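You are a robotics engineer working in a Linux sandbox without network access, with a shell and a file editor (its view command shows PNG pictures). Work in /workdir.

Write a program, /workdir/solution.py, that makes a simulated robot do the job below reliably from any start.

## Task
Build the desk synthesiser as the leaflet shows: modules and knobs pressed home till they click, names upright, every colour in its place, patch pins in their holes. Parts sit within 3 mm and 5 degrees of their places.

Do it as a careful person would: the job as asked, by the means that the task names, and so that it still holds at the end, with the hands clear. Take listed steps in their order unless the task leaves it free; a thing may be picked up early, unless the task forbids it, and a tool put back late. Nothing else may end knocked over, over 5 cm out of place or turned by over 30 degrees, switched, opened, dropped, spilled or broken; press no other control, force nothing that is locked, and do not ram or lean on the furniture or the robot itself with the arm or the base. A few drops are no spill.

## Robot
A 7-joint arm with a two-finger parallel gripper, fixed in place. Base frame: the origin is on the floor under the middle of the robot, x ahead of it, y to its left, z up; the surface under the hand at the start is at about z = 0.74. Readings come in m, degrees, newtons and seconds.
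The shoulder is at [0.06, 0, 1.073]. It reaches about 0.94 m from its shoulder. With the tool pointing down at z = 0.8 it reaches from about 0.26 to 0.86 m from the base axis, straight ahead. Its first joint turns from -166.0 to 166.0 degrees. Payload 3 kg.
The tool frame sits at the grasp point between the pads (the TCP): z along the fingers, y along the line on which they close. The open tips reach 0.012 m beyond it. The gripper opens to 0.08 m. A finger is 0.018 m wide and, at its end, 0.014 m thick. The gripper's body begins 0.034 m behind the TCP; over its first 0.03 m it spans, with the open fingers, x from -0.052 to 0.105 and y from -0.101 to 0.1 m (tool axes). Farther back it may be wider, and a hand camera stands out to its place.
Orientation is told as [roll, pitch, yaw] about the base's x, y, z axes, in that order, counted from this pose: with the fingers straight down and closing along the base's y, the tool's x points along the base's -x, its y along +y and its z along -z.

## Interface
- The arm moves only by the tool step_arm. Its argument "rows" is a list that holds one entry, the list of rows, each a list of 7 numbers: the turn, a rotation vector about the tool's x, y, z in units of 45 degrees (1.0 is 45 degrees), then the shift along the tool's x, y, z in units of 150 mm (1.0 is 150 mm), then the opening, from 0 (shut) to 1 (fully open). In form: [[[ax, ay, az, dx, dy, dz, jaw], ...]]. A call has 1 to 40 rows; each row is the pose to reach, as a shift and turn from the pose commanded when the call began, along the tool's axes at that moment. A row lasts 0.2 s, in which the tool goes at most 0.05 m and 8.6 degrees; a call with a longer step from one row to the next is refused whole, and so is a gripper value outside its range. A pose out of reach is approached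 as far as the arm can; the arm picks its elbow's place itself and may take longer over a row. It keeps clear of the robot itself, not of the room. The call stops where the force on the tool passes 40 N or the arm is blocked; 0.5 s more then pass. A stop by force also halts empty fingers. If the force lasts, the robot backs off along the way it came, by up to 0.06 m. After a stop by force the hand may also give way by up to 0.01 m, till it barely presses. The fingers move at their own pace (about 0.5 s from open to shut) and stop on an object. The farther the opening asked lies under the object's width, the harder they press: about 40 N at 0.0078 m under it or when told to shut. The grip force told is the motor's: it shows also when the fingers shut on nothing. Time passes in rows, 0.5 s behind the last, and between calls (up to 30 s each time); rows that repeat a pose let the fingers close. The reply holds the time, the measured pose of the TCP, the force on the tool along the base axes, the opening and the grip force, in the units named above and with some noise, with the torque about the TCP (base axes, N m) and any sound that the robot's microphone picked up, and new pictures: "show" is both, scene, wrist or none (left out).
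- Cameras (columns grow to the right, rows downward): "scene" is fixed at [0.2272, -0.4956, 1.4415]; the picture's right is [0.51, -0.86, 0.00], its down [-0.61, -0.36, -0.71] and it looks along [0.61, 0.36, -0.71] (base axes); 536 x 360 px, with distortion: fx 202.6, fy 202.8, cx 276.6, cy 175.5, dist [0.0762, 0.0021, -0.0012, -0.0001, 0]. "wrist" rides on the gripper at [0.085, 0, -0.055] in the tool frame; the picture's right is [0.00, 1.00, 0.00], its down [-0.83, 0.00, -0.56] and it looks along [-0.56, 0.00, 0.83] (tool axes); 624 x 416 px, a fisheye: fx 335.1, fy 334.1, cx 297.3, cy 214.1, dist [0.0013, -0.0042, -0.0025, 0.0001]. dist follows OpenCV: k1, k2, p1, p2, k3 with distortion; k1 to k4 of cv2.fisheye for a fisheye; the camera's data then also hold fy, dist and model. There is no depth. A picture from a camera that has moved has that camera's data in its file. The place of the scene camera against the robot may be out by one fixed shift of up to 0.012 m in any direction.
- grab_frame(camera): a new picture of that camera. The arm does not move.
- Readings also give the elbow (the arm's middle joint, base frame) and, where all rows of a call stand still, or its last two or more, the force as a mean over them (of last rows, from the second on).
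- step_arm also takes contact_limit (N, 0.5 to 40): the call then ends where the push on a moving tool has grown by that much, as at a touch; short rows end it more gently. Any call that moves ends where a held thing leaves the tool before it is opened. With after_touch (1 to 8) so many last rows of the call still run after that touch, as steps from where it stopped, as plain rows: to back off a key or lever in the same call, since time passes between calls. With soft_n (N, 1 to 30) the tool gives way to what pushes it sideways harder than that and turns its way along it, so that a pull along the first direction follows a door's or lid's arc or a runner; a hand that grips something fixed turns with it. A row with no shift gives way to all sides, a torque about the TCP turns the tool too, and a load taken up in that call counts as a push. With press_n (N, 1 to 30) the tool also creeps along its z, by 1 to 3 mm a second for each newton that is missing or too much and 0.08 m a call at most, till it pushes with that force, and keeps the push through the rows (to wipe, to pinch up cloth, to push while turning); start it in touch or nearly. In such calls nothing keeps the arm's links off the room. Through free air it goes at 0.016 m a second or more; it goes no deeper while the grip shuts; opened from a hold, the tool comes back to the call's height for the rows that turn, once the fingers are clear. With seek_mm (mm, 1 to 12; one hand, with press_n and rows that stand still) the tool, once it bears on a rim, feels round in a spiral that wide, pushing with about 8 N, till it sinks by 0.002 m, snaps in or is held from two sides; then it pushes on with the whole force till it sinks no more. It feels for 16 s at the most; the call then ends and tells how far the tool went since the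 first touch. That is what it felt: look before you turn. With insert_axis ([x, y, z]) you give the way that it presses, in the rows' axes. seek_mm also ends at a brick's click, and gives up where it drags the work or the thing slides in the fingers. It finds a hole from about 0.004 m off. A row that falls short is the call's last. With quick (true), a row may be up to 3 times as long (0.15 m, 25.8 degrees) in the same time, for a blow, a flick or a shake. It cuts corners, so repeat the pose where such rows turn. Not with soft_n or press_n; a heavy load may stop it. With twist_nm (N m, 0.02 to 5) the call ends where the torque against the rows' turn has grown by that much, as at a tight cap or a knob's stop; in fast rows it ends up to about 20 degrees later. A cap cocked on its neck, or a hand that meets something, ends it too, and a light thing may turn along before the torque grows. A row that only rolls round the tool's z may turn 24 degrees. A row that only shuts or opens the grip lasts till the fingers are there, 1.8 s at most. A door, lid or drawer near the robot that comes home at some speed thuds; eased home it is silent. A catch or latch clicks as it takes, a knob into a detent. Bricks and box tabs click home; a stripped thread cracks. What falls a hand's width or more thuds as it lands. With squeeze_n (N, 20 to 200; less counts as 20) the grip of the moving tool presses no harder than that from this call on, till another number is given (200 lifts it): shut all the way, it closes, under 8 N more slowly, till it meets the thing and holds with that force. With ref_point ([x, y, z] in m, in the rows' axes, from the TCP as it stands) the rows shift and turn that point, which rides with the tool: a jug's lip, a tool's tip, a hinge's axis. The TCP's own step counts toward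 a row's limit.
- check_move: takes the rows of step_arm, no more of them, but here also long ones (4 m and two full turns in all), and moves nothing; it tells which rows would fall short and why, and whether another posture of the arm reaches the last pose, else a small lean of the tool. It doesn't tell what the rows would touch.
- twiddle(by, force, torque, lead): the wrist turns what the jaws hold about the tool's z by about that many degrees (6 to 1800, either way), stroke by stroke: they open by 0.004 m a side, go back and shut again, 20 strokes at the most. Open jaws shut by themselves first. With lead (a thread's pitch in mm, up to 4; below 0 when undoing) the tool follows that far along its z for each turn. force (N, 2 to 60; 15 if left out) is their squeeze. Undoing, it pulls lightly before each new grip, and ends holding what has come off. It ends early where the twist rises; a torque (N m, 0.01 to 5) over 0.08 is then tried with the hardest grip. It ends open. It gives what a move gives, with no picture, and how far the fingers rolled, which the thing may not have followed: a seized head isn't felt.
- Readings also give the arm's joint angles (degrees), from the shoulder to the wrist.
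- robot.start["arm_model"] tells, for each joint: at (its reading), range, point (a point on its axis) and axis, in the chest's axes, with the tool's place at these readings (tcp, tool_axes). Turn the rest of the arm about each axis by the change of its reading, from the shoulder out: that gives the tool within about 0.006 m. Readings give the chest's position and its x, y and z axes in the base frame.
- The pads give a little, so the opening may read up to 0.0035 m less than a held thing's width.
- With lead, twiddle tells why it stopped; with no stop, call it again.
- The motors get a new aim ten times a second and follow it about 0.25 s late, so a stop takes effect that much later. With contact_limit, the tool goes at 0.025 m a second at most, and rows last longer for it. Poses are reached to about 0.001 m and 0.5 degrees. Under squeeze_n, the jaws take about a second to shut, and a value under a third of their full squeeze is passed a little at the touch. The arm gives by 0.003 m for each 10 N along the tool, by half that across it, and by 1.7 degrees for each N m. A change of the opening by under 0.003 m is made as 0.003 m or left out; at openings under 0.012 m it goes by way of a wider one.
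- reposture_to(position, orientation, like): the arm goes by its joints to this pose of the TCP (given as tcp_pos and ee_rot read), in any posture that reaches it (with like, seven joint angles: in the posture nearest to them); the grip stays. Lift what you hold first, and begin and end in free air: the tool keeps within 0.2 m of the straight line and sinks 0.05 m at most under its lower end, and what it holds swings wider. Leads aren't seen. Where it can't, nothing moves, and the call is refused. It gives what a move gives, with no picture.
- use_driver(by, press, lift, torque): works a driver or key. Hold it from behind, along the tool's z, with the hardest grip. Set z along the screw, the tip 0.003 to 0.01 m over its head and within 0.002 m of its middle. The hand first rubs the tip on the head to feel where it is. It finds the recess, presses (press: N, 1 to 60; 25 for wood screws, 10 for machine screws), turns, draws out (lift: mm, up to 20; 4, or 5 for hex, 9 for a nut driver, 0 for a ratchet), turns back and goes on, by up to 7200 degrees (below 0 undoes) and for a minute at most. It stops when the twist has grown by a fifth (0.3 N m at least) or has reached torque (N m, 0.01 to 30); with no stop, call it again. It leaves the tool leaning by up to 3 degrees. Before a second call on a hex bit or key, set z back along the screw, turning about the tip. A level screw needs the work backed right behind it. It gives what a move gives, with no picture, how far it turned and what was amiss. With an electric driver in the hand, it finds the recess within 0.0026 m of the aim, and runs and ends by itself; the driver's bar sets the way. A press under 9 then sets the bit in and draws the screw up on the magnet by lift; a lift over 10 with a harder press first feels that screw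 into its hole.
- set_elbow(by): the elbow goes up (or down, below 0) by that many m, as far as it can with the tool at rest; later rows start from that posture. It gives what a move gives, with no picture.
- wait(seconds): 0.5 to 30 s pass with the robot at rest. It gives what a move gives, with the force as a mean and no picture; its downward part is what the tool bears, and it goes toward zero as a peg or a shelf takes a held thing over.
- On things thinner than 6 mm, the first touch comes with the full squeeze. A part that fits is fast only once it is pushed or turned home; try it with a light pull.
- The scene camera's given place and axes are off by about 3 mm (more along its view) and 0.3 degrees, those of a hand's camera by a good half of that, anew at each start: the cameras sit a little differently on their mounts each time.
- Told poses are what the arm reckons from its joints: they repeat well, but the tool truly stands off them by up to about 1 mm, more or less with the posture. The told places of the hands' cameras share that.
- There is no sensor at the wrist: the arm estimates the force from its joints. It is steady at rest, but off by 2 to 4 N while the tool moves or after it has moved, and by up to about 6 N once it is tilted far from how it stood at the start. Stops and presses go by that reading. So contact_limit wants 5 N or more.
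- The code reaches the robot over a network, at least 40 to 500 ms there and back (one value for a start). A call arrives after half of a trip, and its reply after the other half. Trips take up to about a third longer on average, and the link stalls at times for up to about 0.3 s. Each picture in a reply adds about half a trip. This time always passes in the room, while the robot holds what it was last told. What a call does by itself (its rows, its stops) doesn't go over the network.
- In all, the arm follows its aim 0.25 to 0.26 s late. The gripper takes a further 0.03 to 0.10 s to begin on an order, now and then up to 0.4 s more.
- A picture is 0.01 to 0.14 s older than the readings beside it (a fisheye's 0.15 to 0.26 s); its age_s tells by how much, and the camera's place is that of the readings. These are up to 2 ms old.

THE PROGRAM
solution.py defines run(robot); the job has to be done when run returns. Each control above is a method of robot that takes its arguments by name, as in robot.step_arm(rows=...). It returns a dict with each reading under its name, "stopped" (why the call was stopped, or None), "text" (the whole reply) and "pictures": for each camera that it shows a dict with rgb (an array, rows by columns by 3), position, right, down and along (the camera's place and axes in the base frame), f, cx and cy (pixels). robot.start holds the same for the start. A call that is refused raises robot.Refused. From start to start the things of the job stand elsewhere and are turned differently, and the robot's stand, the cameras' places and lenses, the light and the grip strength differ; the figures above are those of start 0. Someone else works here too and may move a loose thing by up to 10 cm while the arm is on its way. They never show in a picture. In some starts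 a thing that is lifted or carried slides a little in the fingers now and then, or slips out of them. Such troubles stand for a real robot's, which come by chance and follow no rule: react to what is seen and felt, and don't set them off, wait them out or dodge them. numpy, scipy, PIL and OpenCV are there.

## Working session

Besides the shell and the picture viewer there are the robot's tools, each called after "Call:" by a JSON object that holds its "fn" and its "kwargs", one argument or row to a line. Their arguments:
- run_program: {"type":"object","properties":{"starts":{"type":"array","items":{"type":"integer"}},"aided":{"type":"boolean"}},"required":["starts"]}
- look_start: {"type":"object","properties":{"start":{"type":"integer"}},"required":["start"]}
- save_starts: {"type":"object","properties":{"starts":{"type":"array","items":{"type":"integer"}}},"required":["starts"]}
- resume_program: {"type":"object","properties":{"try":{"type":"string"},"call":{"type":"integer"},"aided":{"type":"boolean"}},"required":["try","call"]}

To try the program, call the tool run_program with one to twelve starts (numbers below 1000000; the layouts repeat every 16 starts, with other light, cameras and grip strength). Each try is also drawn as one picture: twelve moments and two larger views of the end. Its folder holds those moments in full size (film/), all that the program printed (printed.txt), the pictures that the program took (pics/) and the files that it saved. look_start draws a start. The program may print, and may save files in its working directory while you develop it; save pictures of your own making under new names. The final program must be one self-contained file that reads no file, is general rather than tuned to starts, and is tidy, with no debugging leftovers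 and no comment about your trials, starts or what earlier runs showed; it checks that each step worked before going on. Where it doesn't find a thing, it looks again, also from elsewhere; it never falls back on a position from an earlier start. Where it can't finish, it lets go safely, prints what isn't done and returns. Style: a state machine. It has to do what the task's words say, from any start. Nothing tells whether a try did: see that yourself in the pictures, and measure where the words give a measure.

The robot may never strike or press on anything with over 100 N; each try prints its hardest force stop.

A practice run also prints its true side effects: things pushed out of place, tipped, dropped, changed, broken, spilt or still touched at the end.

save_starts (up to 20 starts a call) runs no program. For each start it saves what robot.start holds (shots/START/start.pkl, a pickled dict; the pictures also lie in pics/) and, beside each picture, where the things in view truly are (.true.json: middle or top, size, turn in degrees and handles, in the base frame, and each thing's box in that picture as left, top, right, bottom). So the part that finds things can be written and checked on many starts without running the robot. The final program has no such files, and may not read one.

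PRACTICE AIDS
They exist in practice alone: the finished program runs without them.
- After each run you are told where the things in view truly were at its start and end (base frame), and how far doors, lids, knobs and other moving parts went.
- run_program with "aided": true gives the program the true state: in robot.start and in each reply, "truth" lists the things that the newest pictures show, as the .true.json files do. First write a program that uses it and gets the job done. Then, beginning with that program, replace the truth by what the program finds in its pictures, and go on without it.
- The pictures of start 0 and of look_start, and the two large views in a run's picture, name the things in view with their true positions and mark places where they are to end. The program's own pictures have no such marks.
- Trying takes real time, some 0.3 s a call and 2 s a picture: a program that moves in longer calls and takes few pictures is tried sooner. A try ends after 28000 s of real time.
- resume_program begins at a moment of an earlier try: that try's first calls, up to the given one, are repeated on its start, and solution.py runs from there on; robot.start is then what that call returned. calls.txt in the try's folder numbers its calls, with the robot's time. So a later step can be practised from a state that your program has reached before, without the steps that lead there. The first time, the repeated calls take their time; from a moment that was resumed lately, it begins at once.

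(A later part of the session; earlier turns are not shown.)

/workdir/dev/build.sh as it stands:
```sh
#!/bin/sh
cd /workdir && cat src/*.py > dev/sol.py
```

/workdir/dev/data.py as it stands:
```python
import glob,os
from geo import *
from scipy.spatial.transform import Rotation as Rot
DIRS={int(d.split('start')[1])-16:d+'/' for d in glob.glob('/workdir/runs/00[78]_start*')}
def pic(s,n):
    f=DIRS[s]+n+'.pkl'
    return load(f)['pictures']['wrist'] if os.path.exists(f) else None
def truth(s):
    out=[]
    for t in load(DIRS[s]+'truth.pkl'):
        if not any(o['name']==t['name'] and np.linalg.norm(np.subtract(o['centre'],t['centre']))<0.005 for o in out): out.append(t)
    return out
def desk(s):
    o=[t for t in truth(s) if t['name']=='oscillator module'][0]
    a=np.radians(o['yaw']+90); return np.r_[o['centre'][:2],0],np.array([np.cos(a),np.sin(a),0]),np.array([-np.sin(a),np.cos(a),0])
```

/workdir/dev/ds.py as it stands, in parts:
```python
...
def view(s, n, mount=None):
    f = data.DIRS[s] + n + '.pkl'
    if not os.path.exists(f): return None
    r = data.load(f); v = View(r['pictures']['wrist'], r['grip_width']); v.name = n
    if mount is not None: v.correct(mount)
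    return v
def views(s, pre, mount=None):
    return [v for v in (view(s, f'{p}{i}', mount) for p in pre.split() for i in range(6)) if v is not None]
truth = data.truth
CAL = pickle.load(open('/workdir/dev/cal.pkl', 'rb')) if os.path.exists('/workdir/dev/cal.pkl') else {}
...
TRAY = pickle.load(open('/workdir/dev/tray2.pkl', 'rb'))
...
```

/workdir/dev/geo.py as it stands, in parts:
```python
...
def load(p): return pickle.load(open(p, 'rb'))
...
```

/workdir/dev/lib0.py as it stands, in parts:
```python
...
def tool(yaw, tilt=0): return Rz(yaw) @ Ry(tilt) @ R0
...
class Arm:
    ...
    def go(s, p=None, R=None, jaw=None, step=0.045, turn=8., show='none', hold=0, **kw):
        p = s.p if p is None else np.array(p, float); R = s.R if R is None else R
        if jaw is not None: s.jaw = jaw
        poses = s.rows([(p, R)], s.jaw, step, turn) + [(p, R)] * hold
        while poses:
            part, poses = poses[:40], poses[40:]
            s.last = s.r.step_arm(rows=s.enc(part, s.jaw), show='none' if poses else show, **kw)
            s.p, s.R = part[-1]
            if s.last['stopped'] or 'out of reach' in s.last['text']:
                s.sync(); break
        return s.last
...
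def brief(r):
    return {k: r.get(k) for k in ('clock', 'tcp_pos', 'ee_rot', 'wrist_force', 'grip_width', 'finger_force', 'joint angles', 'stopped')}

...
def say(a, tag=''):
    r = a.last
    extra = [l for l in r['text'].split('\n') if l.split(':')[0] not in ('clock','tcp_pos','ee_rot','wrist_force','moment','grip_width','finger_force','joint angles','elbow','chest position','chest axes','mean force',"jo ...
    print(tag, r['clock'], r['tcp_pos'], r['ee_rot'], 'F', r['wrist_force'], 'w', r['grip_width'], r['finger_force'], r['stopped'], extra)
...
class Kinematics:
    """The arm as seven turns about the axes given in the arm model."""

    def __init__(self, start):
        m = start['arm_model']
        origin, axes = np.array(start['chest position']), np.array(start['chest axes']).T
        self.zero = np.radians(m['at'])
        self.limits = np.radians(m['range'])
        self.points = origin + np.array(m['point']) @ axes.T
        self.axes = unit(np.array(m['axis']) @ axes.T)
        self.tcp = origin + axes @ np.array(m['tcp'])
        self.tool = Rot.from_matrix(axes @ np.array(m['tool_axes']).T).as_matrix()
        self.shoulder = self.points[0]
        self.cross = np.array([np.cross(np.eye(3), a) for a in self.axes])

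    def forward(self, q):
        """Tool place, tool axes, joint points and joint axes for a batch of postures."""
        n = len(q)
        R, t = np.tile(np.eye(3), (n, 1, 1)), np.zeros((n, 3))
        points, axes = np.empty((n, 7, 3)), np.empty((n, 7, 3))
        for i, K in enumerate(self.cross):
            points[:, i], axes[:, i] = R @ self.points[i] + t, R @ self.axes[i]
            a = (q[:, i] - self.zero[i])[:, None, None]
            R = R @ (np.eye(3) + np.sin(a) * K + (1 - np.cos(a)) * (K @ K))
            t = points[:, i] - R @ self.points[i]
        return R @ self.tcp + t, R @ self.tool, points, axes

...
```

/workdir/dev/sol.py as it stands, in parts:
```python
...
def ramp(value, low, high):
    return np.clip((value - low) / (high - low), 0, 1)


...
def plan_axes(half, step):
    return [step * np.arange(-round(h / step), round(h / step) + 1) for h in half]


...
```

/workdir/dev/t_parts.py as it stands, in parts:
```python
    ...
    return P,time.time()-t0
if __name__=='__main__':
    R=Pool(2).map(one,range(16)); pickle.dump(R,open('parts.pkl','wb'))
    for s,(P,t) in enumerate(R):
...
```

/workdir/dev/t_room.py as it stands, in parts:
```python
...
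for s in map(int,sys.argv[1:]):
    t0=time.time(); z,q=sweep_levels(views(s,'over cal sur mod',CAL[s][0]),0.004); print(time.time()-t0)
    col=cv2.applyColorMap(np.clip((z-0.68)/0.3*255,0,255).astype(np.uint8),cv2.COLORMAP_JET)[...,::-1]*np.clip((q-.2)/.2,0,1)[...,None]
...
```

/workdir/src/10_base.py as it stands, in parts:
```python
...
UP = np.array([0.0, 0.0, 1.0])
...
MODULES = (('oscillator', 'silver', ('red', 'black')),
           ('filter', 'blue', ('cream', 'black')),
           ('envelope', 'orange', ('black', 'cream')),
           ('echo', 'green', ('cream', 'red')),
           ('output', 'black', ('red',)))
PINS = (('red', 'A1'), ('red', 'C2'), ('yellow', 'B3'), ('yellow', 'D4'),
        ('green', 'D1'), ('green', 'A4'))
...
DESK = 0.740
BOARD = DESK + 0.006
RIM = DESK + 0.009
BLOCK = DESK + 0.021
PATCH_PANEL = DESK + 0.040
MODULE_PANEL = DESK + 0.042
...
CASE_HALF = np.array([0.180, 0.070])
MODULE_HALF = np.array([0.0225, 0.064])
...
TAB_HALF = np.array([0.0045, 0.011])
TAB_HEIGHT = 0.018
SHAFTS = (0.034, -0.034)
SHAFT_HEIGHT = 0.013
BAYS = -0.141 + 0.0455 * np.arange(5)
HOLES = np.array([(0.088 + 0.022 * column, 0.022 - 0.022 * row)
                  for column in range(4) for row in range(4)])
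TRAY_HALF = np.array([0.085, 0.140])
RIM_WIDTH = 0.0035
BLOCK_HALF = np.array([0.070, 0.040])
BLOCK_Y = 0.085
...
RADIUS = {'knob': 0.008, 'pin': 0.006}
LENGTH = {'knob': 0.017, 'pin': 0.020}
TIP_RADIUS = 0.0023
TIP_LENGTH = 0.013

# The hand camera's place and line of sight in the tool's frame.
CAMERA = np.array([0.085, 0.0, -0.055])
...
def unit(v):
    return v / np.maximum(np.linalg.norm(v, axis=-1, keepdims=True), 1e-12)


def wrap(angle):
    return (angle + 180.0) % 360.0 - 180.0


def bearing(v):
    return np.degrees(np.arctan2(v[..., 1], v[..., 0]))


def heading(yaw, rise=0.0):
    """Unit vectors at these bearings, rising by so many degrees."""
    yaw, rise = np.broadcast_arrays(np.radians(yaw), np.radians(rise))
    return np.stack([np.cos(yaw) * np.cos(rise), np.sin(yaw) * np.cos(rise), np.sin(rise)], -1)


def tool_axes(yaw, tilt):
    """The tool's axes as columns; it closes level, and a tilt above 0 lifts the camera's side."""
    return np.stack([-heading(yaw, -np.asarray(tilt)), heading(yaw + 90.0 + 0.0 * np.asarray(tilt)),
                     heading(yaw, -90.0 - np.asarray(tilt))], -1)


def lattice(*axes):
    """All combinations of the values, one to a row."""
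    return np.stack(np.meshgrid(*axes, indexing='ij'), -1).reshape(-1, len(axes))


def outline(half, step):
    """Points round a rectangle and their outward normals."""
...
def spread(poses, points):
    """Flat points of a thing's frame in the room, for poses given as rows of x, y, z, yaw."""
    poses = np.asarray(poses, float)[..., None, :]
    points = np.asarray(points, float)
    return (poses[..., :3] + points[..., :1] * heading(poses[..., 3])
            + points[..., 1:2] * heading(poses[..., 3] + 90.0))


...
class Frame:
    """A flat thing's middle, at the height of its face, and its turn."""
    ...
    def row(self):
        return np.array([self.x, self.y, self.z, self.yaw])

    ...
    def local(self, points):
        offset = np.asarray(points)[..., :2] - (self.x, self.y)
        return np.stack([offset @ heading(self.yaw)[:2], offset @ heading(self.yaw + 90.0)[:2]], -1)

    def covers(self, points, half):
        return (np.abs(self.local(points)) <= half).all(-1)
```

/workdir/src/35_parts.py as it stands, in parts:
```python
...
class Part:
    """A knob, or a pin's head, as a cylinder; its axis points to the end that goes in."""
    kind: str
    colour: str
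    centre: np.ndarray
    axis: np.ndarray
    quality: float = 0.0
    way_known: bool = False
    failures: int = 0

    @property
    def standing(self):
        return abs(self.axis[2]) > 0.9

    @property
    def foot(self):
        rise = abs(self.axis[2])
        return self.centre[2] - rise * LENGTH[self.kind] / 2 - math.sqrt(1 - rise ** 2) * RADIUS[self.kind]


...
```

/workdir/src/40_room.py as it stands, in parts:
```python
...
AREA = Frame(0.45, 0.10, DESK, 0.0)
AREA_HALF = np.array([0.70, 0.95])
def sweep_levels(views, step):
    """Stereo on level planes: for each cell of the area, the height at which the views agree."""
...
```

View /workdir/v/a.png

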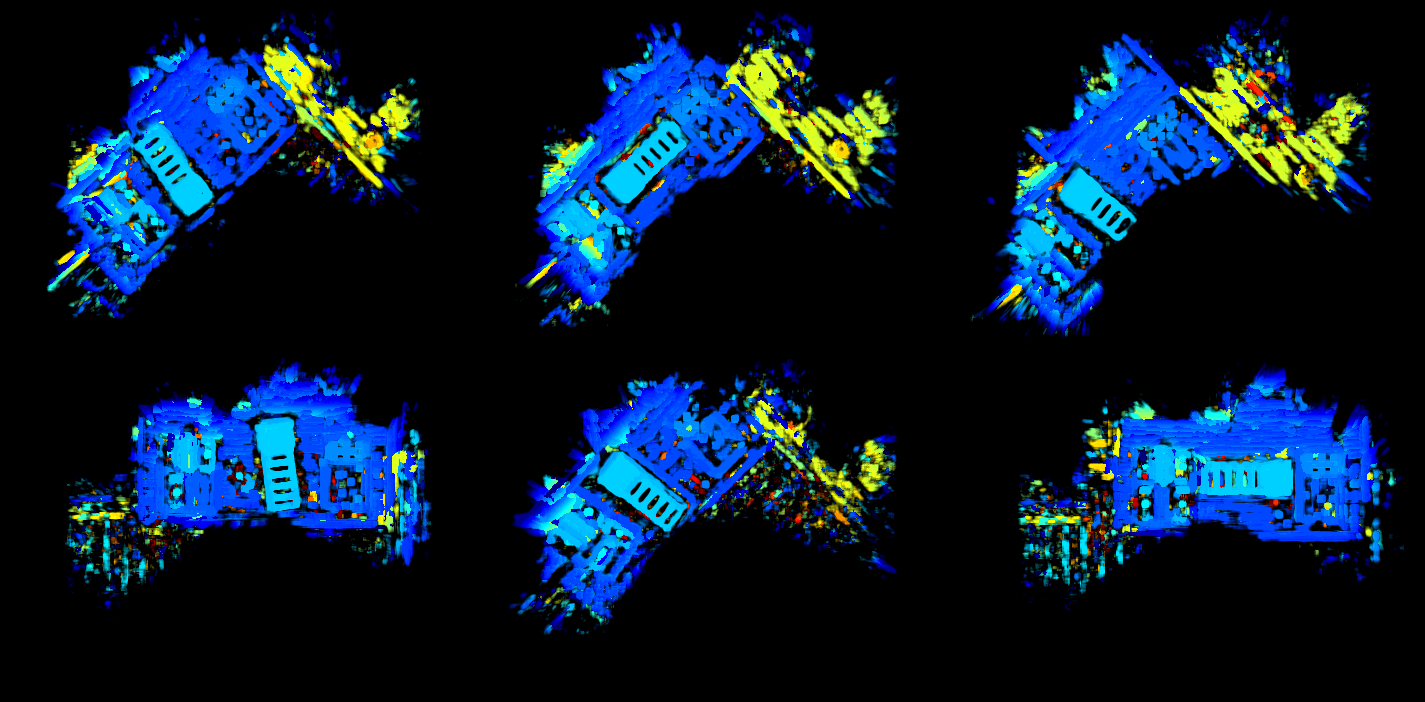

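```bash
cd /workdir
cat > src/20_arm.py <<'EOF'


# ----------------------------------------------------------------------------------- the arm

@dataclass
class Pose:
    """The tool's place, yaw and tilt."""
    place: np.ndarray
    yaw: float
    tilt: float

    @property
    def axes(self):
        return tool_axes(self.yaw, self.tilt)

    def moved(self, shift):
        return replace(self, place=self.place + shift)

    def at_height(self, z):
        return replace(self, place=np.append(self.place[:2], z))


class Kinematics:
    """The arm as seven turns about the axes given in the arm model."""

    def __init__(self, start):
        model = start['arm_model']
        origin, chest = np.array(start['chest position']), np.array(start['chest axes']).T
        self.zero = np.radians(model['at'])
        self.limits = np.radians(model['range']).T
        self.points = origin + np.array(model['point']) @ chest.T
        self.axes = unit(np.array(model['axis']) @ chest.T)
        self.tcp = origin + chest @ np.array(model['tcp'])
        self.tool = Rotation.from_matrix(chest @ np.array(model['tool_axes']).T).as_matrix()
        self.shoulder = self.points[0]

    def azimuth(self, places):
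        return bearing(places - self.shoulder)

    def radius(self, places):
        return np.linalg.norm((places - self.shoulder)[..., :2], axis=-1)

    def roll(self, places, yaws):
        """About the last joint's angle for this yaw of the tool."""
        middle = np.degrees(self.limits[:, 6].mean())
        return middle + wrap(self.azimuth(places) - yaws - middle)

    def forward(self, joints):
        """Tool place, tool axes, joint points and joint axes for a batch of postures."""
        turn, shift = np.tile(np.eye(3), (len(joints), 1, 1)), np.zeros((len(joints), 3))
        points, axes = np.empty((2, len(joints), 7, 3))
        for i, axis in enumerate(self.axes):
            points[:, i], axes[:, i] = turn @ self.points[i] + shift, turn @ axis
            turn = turn @ Rotation.from_rotvec(np.outer(joints[:, i] - self.zero[i], axis)).as_matrix()
            shift = points[:, i] - turn @ self.points[i]
        return turn @ self.tcp + shift, turn @ self.tool, points, axes

    def solve(self, places, axes, joints, steps=25):
        """Postures for these tool poses near the given ones, and the degrees they have to spare."""
        for step in range(steps + 1):
            at, now, points, pivots = self.forward(joints)
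            turn = Rotation.from_matrix(axes @ now.transpose(0, 2, 1)).as_rotvec()
            miss = np.concatenate([places - at, 0.25 * turn], 1)
            size = np.linalg.norm(miss, axis=1)
            if step == steps or size.max() < 2e-4:
                break
            rates = np.concatenate([np.cross(pivots, at[:, None] - points), 0.25 * pivots], 2)
            damped = rates.transpose(0, 2, 1) @ rates + (1e-4 + 0.1 * size ** 2)[:, None, None] * np.eye(6)
            joints = np.clip(joints + (rates @ np.linalg.solve(damped, miss[..., None]))[..., 0], *self.limits)
        spare = np.degrees(np.minimum(joints - self.limits[0], self.limits[1] - joints).min(1))
        spare = np.minimum(spare, np.degrees(joints[:, 3]) - STRAIGHT_ELBOW)
        return joints, np.where(size < 1e-3, spare, -1.0)

    def posture(self, places, yaws, tilts):
        """Postures with the elbow up for these tool poses, and the degrees they have to spare."""
        seeds = np.tile([0.0, 25.0, 0.0, 110.0, 0.0, 45.0, 0.0], (len(places), 1))
        seeds[:, 0], seeds[:, 6] = self.azimuth(places), self.roll(places, yaws)
        return self.solve(places, tool_axes(yaws, tilts), np.clip(np.radians(seeds), *self.limits))

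    def follows(self, joints, poses):
        """Whether the arm can run through these poses from this posture."""
        joints = joints[None]
        for pose in poses:
            after, spare = self.solve(pose.place[None], pose.axes[None], joints, steps=8)
            if spare[0] < 1.0 or np.abs(after - joints).max() > 0.6:
                return False
            joints = after
        return True


class Slipped(Exception):
    """The held thing has left the fingers."""


class Hindered(Exception):
    """A move could not be made as planned."""


class Arm:
    """Moves the tool in the base frame and keeps the latest readings."""

    def __init__(self, robot):
        self.robot = robot
        self.kinematics = Kinematics(robot.start)
        self.reply = robot.start
        self.opening = FULL_OPENING
        self.held_width = None

    @property
    def place(self):
        return np.array(self.reply['tcp_pos'])

    @property
    def axes(self):
        return Rotation.from_euler('xyz', self.reply['ee_rot'], degrees=True).as_matrix() @ tool_axes(0.0, 0.0)

    @property
    def pose(self):
        yaw = float(bearing(self.axes[:, 1])) - 90.0
        return Pose(self.place, yaw, math.degrees(math.atan2(-self.axes[:, 2] @ heading(yaw), -self.axes[2, 2])))

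    @property
    def joints(self):
        return np.radians(self.reply['joint angles'])

    @property
    def width(self):
        return self.reply['grip_width']

    @property
    def clicked(self):
        return any(line.startswith('heard') and ('snap' in line or 'click' in line)
                   for line in self.reply['text'].split('\n'))

    def send(self, steps, show='none', **options):
        """One call of step_arm with these turns and shifts; whether it ran to its end."""
        rows = [[*map(float, step), self.opening / FULL_OPENING] for step in steps]
        self.reply = self.robot.step_arm(rows=[rows], show=show, **options)
        self.check_hold()
        return not self.reply['stopped'] and 'out of reach' not in self.reply['text']

    def check_hold(self):
        if self.held_width is not None and self.width < min(0.004, self.held_width / 2):
            self.held_width = None
            raise Slipped()

    def run(self, poses, show='none', **options):
        """Runs through poses that lie a row apart; whether the tool came to the last."""
        for first in range(0, len(poses), 40):
            place, axes = self.place, self.axes
            steps = [np.append(Rotation.from_matrix(axes.T @ pose.axes).as_rotvec() / (np.pi / 4),
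                               (pose.place - place) @ axes / 0.15) for pose in poses[first:first + 40]]
            if not self.send(steps, show if first + 40 >= len(poses) else 'none', **options):
                return False
        return True

    def go(self, goal, step=0.03, rest=1, **options):
        return self.run(line(self.pose, goal, step) + [goal] * rest, **options)

    def rest(self, rows=1, **options):
        return self.send(np.zeros((rows, 6)), **options)

    def open_to(self, opening):
        self.held_width = None
        self.opening = min(opening, FULL_OPENING)
        self.rest(3)

    def shut(self):
        self.opening = 0.0
        self.rest(4)

    def seek(self, force, reach):
        """Presses straight down, feeling round for the way in if the part bears on a rim."""
        self.rest(3, press_n=force, seek_mm=reach, insert_axis=[float(-z) for z in self.axes[2]])

    def reposture(self, goal):
        """Goes to the pose by the joints, into the posture with the elbow up."""
        joints, _ = self.kinematics.posture(goal.place[None], np.array([goal.yaw]), np.array([goal.tilt]))
        angles = Rotation.from_matrix(goal.axes @ tool_axes(0.0, 0.0)).as_euler('xyz', degrees=True)
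        try:
            self.reply = self.robot.reposture_to(position=goal.place.tolist(), orientation=angles.tolist(),
                                                 like=np.degrees(joints[0]).tolist())
        except self.robot.Refused as refusal:
            raise Hindered(str(refusal)) from None
        self.check_hold()


def line(start, goal, step, turn=None):
    """Poses a row apart from start to goal; turn is the change of yaw, if not the short way."""
    turn = wrap(goal.yaw - start.yaw) if turn is None else turn
    shift, lean = goal.place - start.place, goal.tilt - start.tilt
    count = max(1, math.ceil(np.linalg.norm(shift) / step), math.ceil(math.hypot(turn, lean) / 7.0))
    return [Pose(start.place + share * shift, start.yaw + share * turn, start.tilt + share * lean)
            for share in np.arange(1, count + 1) / count]
EOF
python - <<'EOF'
s=open('/workdir/src/10_base.py').read()
s=s.replace("# The hand camera's place","""FULL_OPENING = 0.08
STRAIGHT_ELBOW = 34.0

# The hand camera's place""")
s=s.replace('''    return np.stack([-heading(yaw, -np.asarray(tilt)), heading(yaw + 90.0 + 0.0 * np.asarray(tilt)),
                     heading(yaw, -90.0 - np.asarray(tilt))], -1)''','''    yaw, tilt = np.broadcast_arrays(yaw, tilt)
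    return np.stack([-heading(yaw, -tilt), heading(yaw + 90.0), heading(yaw, -90.0 - tilt)], -1)''')
open('/workdir/src/10_base.py','w').write(s)
EOF
cat >> src/40_room.py <<'EOF'


def disc(cells):
    return cv2.getStructuringElement(cv2.MORPH_ELLIPSE, (2 * cells + 1,) * 2)


def cells_of(points, step):
    """Column and row, with fractions, of these points in a map of the area."""
    return (np.asarray(points)[..., :2] - AREA.row[:2] + step * np.round(AREA_HALF / step)) / step


def look_up(image, points, step):
    cells = np.clip(np.rint(cells_of(points, step)).astype(int), 0, np.array(image.shape[::-1]) - 1)
    return image[cells[..., 1], cells[..., 0]]


def fill(image, corners, step, value):
    cv2.fillConvexPoly(image, np.rint(16 * cells_of(corners, step)).astype(np.int32), value, shift=4)


def box(frame, half, x=0.0, y=0.0):
    return spread(frame.row, np.array([(-1, -1), (1, -1), (1, 1), (-1, 1)]) * half + (x, y))


def slabs(part):
    """A part as flat tops: pairs of a height and an outline."""
    frame = Frame(*part.centre, float(bearing(part.axis)))
    top = part.centre[2]
    if part.kind == 'module':
        return [(top, box(frame, MODULE_HALF[::-1])), (top + TAB_HEIGHT, box(frame, TAB_HALF[::-1])),
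                *((top + SHAFT_HEIGHT, box(frame, (0.005, 0.005), x)) for x in SHAFTS)]
    pieces = [(0.0, RADIUS[part.kind], LENGTH[part.kind])]
    if part.kind == 'pin':
        pieces.append(((LENGTH['pin'] + TIP_LENGTH) / 2, TIP_RADIUS, TIP_LENGTH))
    rise, run = part.axis[2], np.linalg.norm(part.axis[:2])
    if part.standing:
        return [(top + rise * along + length / 2, part.centre + radius * heading(np.arange(0, 360, 22.5)))
                for along, radius, length in pieces]
    return [(top + rise * along + abs(rise) * length / 2 + radius,
             box(frame, (length / 2, radius), run * along)) for along, radius, length in pieces]


class Room:
    """What is known of the desk, the furniture round it and the things on it."""

    COARSE = 0.004

    def __init__(self):
        shape = [len(axis) for axis in plan_axes(AREA_HALF, self.COARSE)][::-1]
        self.desk = np.ones(shape, np.uint8)
        self.furniture = np.full(shape, DESK, np.float32)
        self.case = None
        self.tray = None
        self.loose = []
        self.fitted = []

    def chart(self, views):
        """Finds the desk top and what stands higher round it."""
        level, agreement = sweep_levels(views, self.COARSE)
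        sure = agreement > 0.3
        desk = cv2.morphologyEx(np.uint8(sure & (np.abs(level - DESK) < 0.012)), cv2.MORPH_OPEN, disc(2))
        for _, corners in self.tops():
            fill(desk, corners, self.COARSE, 1)
        labels, _ = ndimage.label(cv2.morphologyEx(desk, cv2.MORPH_CLOSE, disc(12)))
        self.desk = np.uint8(labels == look_up(labels, self.case.at(), self.COARSE))
        high = cv2.morphologyEx(np.uint8(sure & (level > DESK + 0.02)), cv2.MORPH_OPEN, disc(2))
        heights = cv2.medianBlur(np.float32(np.where(high, level, DESK)), 5)
        heights = cv2.morphologyEx(heights, cv2.MORPH_CLOSE, disc(6))
        self.furniture = np.where(self.desk, np.float32(DESK), heights)

    def on_desk(self, point, beyond):
        """Whether the point lies on the desk or no farther than this beyond it."""
        return bool(look_up(cv2.dilate(self.desk, disc(round(beyond / self.COARSE))), point, self.COARSE))

    def ground_tops(self):
        tops = []
        if self.case:
            tops += [(MODULE_PANEL, box(self.case, (0.116, CASE_HALF[1]), -0.052)),
                     (PATCH_PANEL, box(self.case, CASE_HALF))]
            tops += [(DESK + 0.044, box(self.case, (0.006, CASE_HALF[1] + 0.001), x)) for x in (-0.174, 0.174)]
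        if self.tray:
            middle = TRAY_HALF - RIM_WIDTH / 2
            tops += [(BOARD, box(self.tray, TRAY_HALF)), (BLOCK, box(self.tray, BLOCK_HALF, 0, BLOCK_Y))]
            for side in (-1, 1):
                tops += [(RIM, box(self.tray, (RIM_WIDTH / 2, TRAY_HALF[1]), side * middle[0])),
                         (RIM, box(self.tray, (TRAY_HALF[0], RIM_WIDTH / 2), 0, side * middle[1]))]
        return tops

    def tops(self, without=None):
        parts = [part for part in self.loose if part is not without]
        parts += [seat.part(self.case) for seat in self.fitted]
        return self.ground_tops() + [slab for part in parts for slab in slabs(part)]

    def ground_under(self, point):
        """The height of the desk, tray or case at this point."""
        return max([DESK] + [z for z, corners in self.ground_tops() if cv2.pointPolygonTest(
            np.float32(corners[:, :2]), (float(point[0]), float(point[1])), False) >= 0])


def prism(corners, spans, step):
    """Points along a line in the tool's x and z, drawn out over these spans of its y."""
    corners = np.array(corners)
    edge = np.concatenate([np.linspace(a, b, 1 + math.ceil(np.linalg.norm(b - a) / step))
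                           for a, b in zip(corners, corners[1:])])
    across = np.concatenate([np.linspace(a, b, 1 + math.ceil(abs(b - a) / step)) for a, b in spans])
    return np.array([(x, y, z) for x, z in edge for y in across])


def finger_points(opening, width):
    """Points of the pads and of the fingers above them, all the way from opening in to width."""
    def both(inner, outer):
        return [(side * (width / 2 + inner), side * (opening / 2 + outer)) for side in (-1, 1)]

    pads = prism([(-0.009, -0.008), (-0.009, 0.012), (0.009, 0.012), (0.009, -0.008)], both(0.0, 0.014), 0.002)
    shanks = [prism([(-0.010, top), (-0.010, end), (0.010, end), (0.010, top)], both(0.004, outer), 0.004)
              for top, end, outer in ((-0.018, -0.011, 0.020), (-0.034, -0.018, 0.027))]
    return pads, np.concatenate(shanks)


BODY = np.concatenate([
    prism([(-0.030, -0.075), (-0.020, -0.034), (0.020, -0.034), (0.030, -0.075)], [(-0.102, 0.102)], 0.008),
    prism([(-0.052, -0.083), (-0.052, -0.047), (-0.025, -0.047)], [(-0.014, 0.014)], 0.007),
    prism([(0.030, -0.090), (0.080, -0.068), (0.097, -0.051), (0.116, -0.071)], [(-0.014, 0.014)], 0.007)])
FLANGE = prism([(-0.047, -0.19), (-0.047, -0.11), (0.047, -0.11), (0.047, -0.19)], [(-0.105, 0.105)], 0.02)


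class Relief:
    """A height map of the room, to tell how low the hand may go."""

    FINE = 0.001

    def __init__(self, room, without=None):
        size = [len(axis) for axis in plan_axes(AREA_HALF, self.FINE)]
        self.heights = cv2.resize(room.furniture, size, interpolation=cv2.INTER_NEAREST)
        for z, corners in sorted(room.tops(without), key=lambda top: top[0]):
            fill(self.heights, corners, self.FINE, float(z))
        self.doubtful = np.where(room.desk, DESK, DESK + 0.16)
        self.widened = {}

    def height(self, points, margin):
        """The highest thing within the margin of each point."""
        step = self.FINE if margin < 0.005 else Room.COARSE
        if margin not in self.widened:
            heights = self.heights if margin < 0.005 else cv2.dilate(self.heights, np.ones((5, 5)))[::4, ::4]
            self.widened[margin] = cv2.dilate(heights, disc(int(margin / step)))
        return look_up(self.widened[margin], points, step)

    def floor(self, places, axes, points, margin):
        """For each tool pose, the height of the tool at which one of these points would touch."""
        lows = []
        for first in range(0, len(places), 200):
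            offsets = points @ axes[first:first + 200].transpose(0, 2, 1)
            lows.append((self.height(places[first:first + 200, None] + offsets, margin) - offsets[..., 2]).max(1))
        return np.concatenate(lows)

    def lowest(self, places, axes, opening, width, margin):
        """The least height of the tool that keeps the hand clear, the pads by this margin."""
        pads, shanks = finger_points(opening, width)
        return np.max([self.floor(places, axes, pads, margin) + 0.0007,
                       self.floor(places, axes, shanks, 0.002) + 0.002,
                       self.floor(places, axes, BODY, 0.005) + 0.002,
                       self.floor(places, axes, FLANGE, 0.016) + 0.01], 0)

    def doubt(self, places, axes):
        """For each tool pose, the share of the hand that is low where the desk was not seen."""
        points = places[:, None] + np.concatenate([BODY[::7], FLANGE]) @ axes.transpose(0, 2, 1)
        return (points[..., 2] < look_up(self.doubtful, points, Room.COARSE)).mean(1)

    def arm_clear(self, kinematics, joints):
        """For each posture, whether the wrist and the forearm keep clear."""
        _, _, points, _ = kinematics.forward(joints)
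        links = np.stack([points[:, 6], points[:, 5], (points[:, 5] + points[:, 3]) / 2], 1)
        return (links[..., 2] - 0.075 > self.height(links, 0.075)).all(1)
EOF
cat > src/45_plan.py <<'EOF'


# ---------------------------------------------------------------------------------- planning

TILTS = np.array([-32, -24, -16, -8, 0, 8, 16, 24, 32, 40, 45, 50], float)
TILT_RANGE = (-47.0, 58.0)
LEAST_HOLD = 0.15
SPARE_DEGREES = 7.0
PIN_SHORTFALL = 0.004


@dataclass(eq=False)
class Seat:
    """A place in the case's frame and the part that belongs there."""
    name: str
    kind: str
    colour: str
    x: float
    y: float
    base: 'Seat' = None
    tries: int = 0

    def part(self, case):
        """The part as it sits when it is home."""
        z = {'module': MODULE_PANEL, 'knob': MODULE_PANEL + 0.0024 + LENGTH['knob'] / 2,
             'pin': PATCH_PANEL + LENGTH['pin'] / 2}[self.kind]
        axis = heading(case.yaw + 90.0) if self.kind == 'module' else -UP
        return Part(self.kind, self.colour, case.at(self.x, self.y, z), axis, way_known=True)


@dataclass
class Grasp:
    """A tool pose on a part, and the part's centre and axis in the tool's frame once it is held."""
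    pose: Pose
    opening: float
    width: float
    centre: np.ndarray
    axis: np.ndarray
    value: float

    @property
    def lean(self):
        """The tilt of the tool at which the part's axis points straight down."""
        return -math.degrees(math.atan2(self.axis[0], self.axis[2]))


def hold(part, places, axes, endwise):
    """How well the pads would cover the part, from 0 to 1, for each tool pose."""
    if part.kind == 'module':
        line_points = part.centre + np.linspace(0.002, TAB_HEIGHT, 14)[:, None] * UP
    else:
        line_points = part.centre + np.arange(0.0005 - LENGTH[part.kind] / 2, LENGTH[part.kind] / 2, 0.001)[:, None] * part.axis
    x, _, z = np.moveaxis((line_points - places[:, None]) @ axes, -1, 0)
    depth = np.minimum(0.009 - np.abs(x), np.minimum(0.012 - z, z + 0.008))
    if endwise:
        return 0.6 * ramp(depth.min(1), 0.0005, 0.005)
    return np.minimum(1.0, np.clip(depth, 0, 0.004).sum(1) / 0.048)


def grips(part):
    """The ways to close on a part: yaws, width, middle of the grip, and whether end to end."""
    along = float(bearing(part.axis))
    if part.kind == 'module':
        return [((along, along + 180), 2 * TAB_HALF[0], part.centre, False)]
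    if part.standing:
        return [(np.arange(0, 360, 15), 2 * RADIUS[part.kind], part.centre, False)]
    tip = TIP_LENGTH if part.kind == 'pin' else 0.0
    return [((along, along + 180), 2 * RADIUS[part.kind], part.centre, False),
            ((along - 90, along + 90), LENGTH[part.kind] + tip, part.centre + tip / 2 * part.axis, True)]


class Planner:
    """Chooses how to take a part and where to bring it, for one state of the room."""

    def __init__(self, kinematics, room, without=None):
        self.kinematics, self.room = kinematics, room
        self.relief = Relief(room, without)

    def comfort(self, places, yaws, tilts):
        """From 0 to 1 with the arm's ease in these poses, less for doubts; -inf where it can't."""
        joints, spare = self.kinematics.posture(places, yaws, tilts)
        fine = (spare > SPARE_DEGREES) & self.relief.arm_clear(self.kinematics, joints)
        doubt = self.relief.doubt(places, tool_axes(yaws, tilts))
        return np.where(fine, ramp(spare, 0, 25) - ramp(doubt, 0, 0.3), -np.inf)

    def grasps(self, part):
        """The workable grasps of a part, the best first."""
        found = []
        for yaws, width, middle, endwise in grips(part):
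            tips = (part.centre[2] + 0.003 if part.kind == 'module'
                    else part.foot + (0.004 if part.standing else 0.0007))
            yaw, tilt, shift = lattice(yaws, TILTS, np.arange(-0.016, 0.0161, 0.0016)).T
            axes = tool_axes(yaw, tilt)
            places = middle + shift[:, None] * heading(yaw)
            places[:, 2] = tips - 0.012 * axes[:, 2, 2] + 0.009 * np.abs(axes[:, 2, 0])
            best = hold(part, places, axes, endwise)
            keep = best > LEAST_HOLD
            if part.standing or part.kind == 'module':
                keep &= best > 0.85 * np.repeat(best.reshape(len(yaws) * len(TILTS), -1).max(1), len(best) // (len(yaws) * len(TILTS)))
            yaw, tilt, axes, places = yaw[keep], tilt[keep], axes[keep], places[keep]
            comfort = self.comfort(places, yaw, tilt)
            keep = np.isfinite(comfort)
            if not keep.any():
                continue
            yaw, tilt, axes, places, comfort = (a[keep] for a in (yaw, tilt, axes, places, comfort))
            for play, bonus in ((0.010, 0.15), (0.005, 0.0)):
                tight, roomy = (places.copy() for _ in range(2))
                for raised, margin in ((tight, 0.001), (roomy, 0.003)):
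                    raised[:, 2] = np.maximum(raised[:, 2], self.relief.lowest(places, axes, width + play, width, margin))
                firm = hold(part, tight, axes, endwise)
                off_centre = np.linalg.norm(np.cross(middle - tight, axes[:, :, 2]), axis=1)
                value = (np.sqrt(firm) + np.sqrt(hold(part, roomy, axes, endwise)) + bonus + 0.5 * comfort
                         - 0.003 * np.abs(tilt) - 10 * off_centre * (part.standing or part.kind == 'module'))
                for i in np.flatnonzero(firm > LEAST_HOLD):
                    found.append(Grasp(Pose(tight[i], yaw[i], tilt[i]), width + play, width,
                                       (part.centre - tight[i]) @ axes[i], part.axis @ axes[i], value[i]))
        return sorted(found, key=lambda grasp: -grasp.value)

    def fitting(self, grasp, home):
        """The best tool pose that has the held part at its home, with its worth; or None."""
        if home.kind == 'module':
            turn = bearing(home.axis) - bearing(grasp.pose.axes @ grasp.axis)
            yaws, tilt = np.array([grasp.pose.yaw + turn]), grasp.pose.tilt
        elif abs(grasp.axis[1]) < 0.2 and TILT_RANGE[0] <= grasp.lean <= TILT_RANGE[1]:
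            yaws, tilt = self.room.case.yaw + np.arange(0.0, 360.0, 15.0), grasp.lean
        else:
            return None
        tilts = np.full(len(yaws), tilt)
        axes = tool_axes(yaws, tilts)
        places = home.centre - axes @ grasp.centre
        tight, roomy = (places[:, 2] - self.relief.lowest(places, axes, grasp.width + play, grasp.width, margin)
                        for play, margin in ((0.005, 0.002), (0.008, 0.004)))
        allowed = PIN_SHORTFALL if home.kind == 'pin' else 0.0
        worth = 0.5 * self.comfort(places, yaws, tilts) + 0.5 * ramp(roomy, -0.006, 0.002)
        worth = np.where(tight >= -allowed, worth - 0.0002 * np.abs(wrap(yaws - grasp.pose.yaw)), -np.inf)
        best = worth.argmax()
        return (Pose(places[best], yaws[best], tilt), worth[best]) if np.isfinite(worth[best]) else None

    def direct(self, grasps, home):
        """The best of these grasps with which the part can go straight home; or None."""
        best, best_value, tried = None, -np.inf, {}
        for grasp in grasps:
            if grasp.value + 1.0 <= best_value:
                break
            hang = (round(grasp.pose.yaw) if home.kind == 'module' else 0, round(grasp.lean),
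                    *np.round(grasp.centre / 0.001))
            if hang not in tried:
                tried[hang] = self.fitting(grasp, home)
            if tried[hang] and grasp.value + tried[hang][1] > best_value:
                best, best_value = grasp, grasp.value + tried[hang][1]
        return best

    def spots(self):
        """Free level places on the tray and on the desk beside it, the roomiest first."""
        room = self.room
        flat = lattice(np.arange(-0.06, 0.25, 0.02), np.arange(-0.12, 0.03, 0.02))
        flat[:, 0] *= np.sign(room.tray.local(room.case.at())[0])
        points = spread(room.tray.row, flat[:, ::1])
        points[:, 2] = [room.ground_under(point) for point in points]
        inland = look_up(cv2.erode(room.desk, disc(12)), points, Room.COARSE) > 0
        points = points[inland & (points[:, 2] < RIM) & (self.relief.height(points, 0.028) < points[:, 2] + 0.001)]
        space = sum(self.relief.height(points, margin) < points[:, 2] + 0.004 for margin in (0.04, 0.06, 0.075))
        reach = np.abs(self.kinematics.radius(points) - 0.55)
        return points[np.argsort(-space - 1.5 * (points[:, 2] > DESK) + 10 * reach)]

    def resting(self, grasp, part):
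        """The best tool pose in which to put the held part down for a better grasp; or None.

        Gives the pose, the part as it will lie, and the cost of what is then still to do.
        """
        tilts = np.arange(-34.0, 51.0, 2.0)
        rises = np.degrees(np.arcsin(np.clip((tool_axes(0.0, tilts) @ grasp.axis)[:, 2], -1, 1)))
        attitudes = [(0.0, 0.5, 28.0), (90.0, 2.0, 3.0)] + [(-90.0, 0.0, 5.0)] * (part.kind == 'knob')
        costs = np.array([np.where(np.abs(rises - rise) <= slack, cost + np.abs(rises - rise) / 40, np.inf)
                          for rise, cost, slack in attitudes]) + np.abs(tilts) / 400
        attitude, index = np.unravel_index(costs.argmin(), costs.shape)
        spots = self.spots()[:12]
        if not np.isfinite(costs.min()) or not len(spots):
            return None
        rise, slope = attitudes[attitude][0], math.radians(rises[index])
        which, yaws = lattice(np.arange(len(spots)), np.arange(0.0, 360.0, 20.0)).T
        ground, tilts = spots[which.astype(int)], np.full(len(yaws), tilts[index])
        axes = tool_axes(yaws, tilts)
        below = abs(math.sin(slope)) * LENGTH[part.kind] / 2 + math.cos(slope) * RADIUS[part.kind]
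        places = ground + (below + 0.0007) * UP - axes @ grasp.centre
        fall = np.maximum(0, self.relief.lowest(places, axes, grasp.width + 0.008, grasp.width, 0.003) - places[:, 2])
        places[:, 2] += fall
        worth = np.where(fall < 0.006, 0.5 * self.comfort(places, yaws, tilts) - 100 * fall - 0.03 * which, -np.inf)
        directions = heading(bearing(axes @ grasp.axis), rise)
        centres = ground + (RADIUS[part.kind] if rise == 0 else LENGTH[part.kind] / 2) * UP
        if rise == 0:
            next_yaws, next_tilts = bearing(directions) + 180.0, np.full(len(yaws), 50.0)
            next_places = ground + 0.0165 * UP - 0.005 * directions
            blocked = np.max([self.relief.lowest(next_places, tool_axes(next_yaws + turn, next_tilts), 0.03, 0.012, 0.004)
                              for turn in (-8, 8)], 0) - next_places[:, 2]
            worth += np.maximum(self.comfort(next_places, next_yaws, next_tilts), -3) - 100 * np.maximum(blocked, 0)
        best = worth.argmax()
        if not np.isfinite(worth[best]):
            return None
        lying = replace(part, centre=centres[best], axis=directions[best])
        return Pose(places[best], yaws[best], tilts[best]), lying, costs.min()

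    def indirect(self, grasps, part):
        """The best of these grasps with which the part can be put down elsewhere; or None."""
        best, best_value, tried = None, -np.inf, {}
        for grasp in grasps:
            if grasp.value <= best_value or len(tried) >= 12:
                break
            hang = (round(grasp.lean / 4), round(grasp.axis[1]))
            if hang not in tried:
                tried[hang] = self.resting(grasp, part)
            if tried[hang] and grasp.value - tried[hang][2] > best_value:
                best, best_value = grasp, grasp.value - tried[hang][2]
        return best
EOF
python - <<'EOF'
s=open('/workdir/src/35_parts.py').read()
s=s.replace('''    """A knob, or a pin's head, as a cylinder; its axis points to the end that goes in."""''','''    """A knob or a pin's head, its axis toward the end that goes in; or a panel, toward its name."""''')
open('/workdir/src/35_parts.py','w').write(s)
EOF
dev/build.sh && cd dev && cat > t_plan.py <<'EOF'
from ds import *
from multiprocessing import Pool
cv2.setNumThreads(1)
PARTS=pickle.load(open('parts.pkl','rb'))
def seats():
    S=[Seat(n,'module',c,BAYS[i],0) for i,(n,c,k) in enumerate(MODULES)]
    S+=[Seat(f'{n}{j}','knob',col,BAYS[i],SHAFTS[j]) for i,(n,c,k) in enumerate(MODULES) for j,col in enumerate(k)]
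    S+=[Seat(h,'pin',c,*HOLES[4*'ABCD'.index(h[0])+int(h[1])-1]) for c,h in PINS]
    return S
def setup(s):
    K=Kinematics(pickle.load(open(f'../shots/{s}/start.pkl','rb'))); room=Room(); room.case=Frame(*CAL[s][1]); room.tray=Frame(*TRAY[s])
    for n,c,_ in MODULES:
        t=[t for t in truth(s) if n in t['name']][0]; room.loose.append(Part('module',c,np.array(t['centre'])+.005*UP,heading(t['yaw']+90),way_known=True))
    for p in sorted(PARTS[s][0],key=lambda p:-p.quality):
        lim={'cream':.43,'black':.5}.get(p.colour,.6)
        if p.quality<lim or room.case.covers(p.centre,CASE_HALF) or not DESK-.003<p.foot<room.ground_under(p.centre)+.006 or any(np.linalg.norm(p.centre-o.centre)<.01 for o in room.loose): continue
        g=room.ground_under(p.centre)
        if abs(p.foot-g)<.0025: p.centre[2]-=p.foot-g
        if p.standing: p.axis=-UP if p.kind=='knob' or p.foot>.758 else UP
        p.way_known=True; room.loose.append(p)
    room.chart(views(s,'over cal sur mod',CAL[s][0]))
    return K,room
def one(s):
    K,room=setup(s); out=[]; t0=time.time()
    for seat in seats():
        C=[p for p in room.loose if p.kind==seat.kind and p.colour==seat.colour]
        if not C: room.fitted.append(seat); out.append('-'); continue
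        p=C[0]; txt=''
        for it in range(3):
            pl=Planner(K,room,p); G=pl.grasps(p); d=pl.direct(G,seat.part(room.case))
            if d and (d.value>1.3 or it or p.kind=='module'):
                f=pl.fitting(d,seat.part(room.case)); txt+=f'D{d.pose.tilt:.0f}v{d.value:.1f}w{f[1]:.1f}'; break
            g=pl.indirect(G,p) if p.kind!='module' else None
            if not g: txt+=f'FAIL{len(G)}(r{K.radius(p.centre):.2f},{room.tray.local(p.centre).round(3)},{wrap(bearing(p.axis)-room.tray.yaw):.0f},{p.axis[2]:.1f})'; break
            txt+=f"{'E' if abs(g.axis[1])>.5 else 'S'}{g.pose.tilt:.0f}v{g.value:.1f}>"
            q=pl.resting(g,p)[1]; room.loose[room.loose.index(p)]=q; p=q
        room.loose.remove(p); room.fitted.append(seat); out.append(txt)
    return out,time.time()-t0
if __name__=='__main__':
    L=list(map(int,sys.argv[1:])) or range(16)
    for s,(o,t) in zip(L,Pool(2).imap(one,L)):
        print(s,round(t),'M',*[x for x in o[:5] if not x.startswith('D0v2')],'K',*[x for x in o[5:14] if not x.startswith('D0v2') and x!='-'],'P',*o[14:],flush=True)
EOF
OMP_NUM_THREADS=1 timeout 560 python t_plan.py 0 1 2 3
```

```text
0 16 M K D-24v1.4w0.9 D-32v1.4w0.9 D-16v2.4w0.5 D24v2.3w0.5 P S0v2.6>D50v1.8w0.9 E32v1.9>D50v1.7w1.0 S-16v2.5>D50v1.6w0.7 - E-16v1.7>D50v1.7w0.8 E-16v1.9>D50v1.6w0.8
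1 14 M D-16v2.3w1.0 K D16v2.4w0.5 D-24v2.3w0.5 D16v1.5w0.8 D-24v2.3w0.5 D-16v2.3w0.5 D40v2.3w0.4 P S0v2.6>D45v1.7w1.0 FAIL0(r0.79,[-0.092  0.167],136,0.0) S0v2.5>D50v1.6w1.0 FAIL0(r0.84,[-0.072  0.217],27,0.0) S8v2.2>D45v1.8w0.9 -
2 18 M K D16v2.3w0.5 P S0v2.6>D50v1.8w1.0 E-16v1.3>D50v1.7w1.0 S-8v2.3>D50v1.7w0.5 FAIL0(r0.71,[ 0.133 -0.   ],-142,-0.0) S0v1.7>D50v1.7w0.9 S8v2.6>D50v1.4w0.6
3 17 M K D-16v2.3w0.5 D8v2.4w0.5 D40v2.1w0.5 S-8v2.4>D40v2.2w0.5 D40v2.2w0.5 D40v2.2w0.5 D-8v1.7w0.8 P E-16v1.8>D50v1.7w1.0 - S-8v2.6>D45v1.7w1.0 S0v2.4>D45v1.7w0.6 D0v2.6w1.0 S16v2.1>D50v1.7w0.9
```

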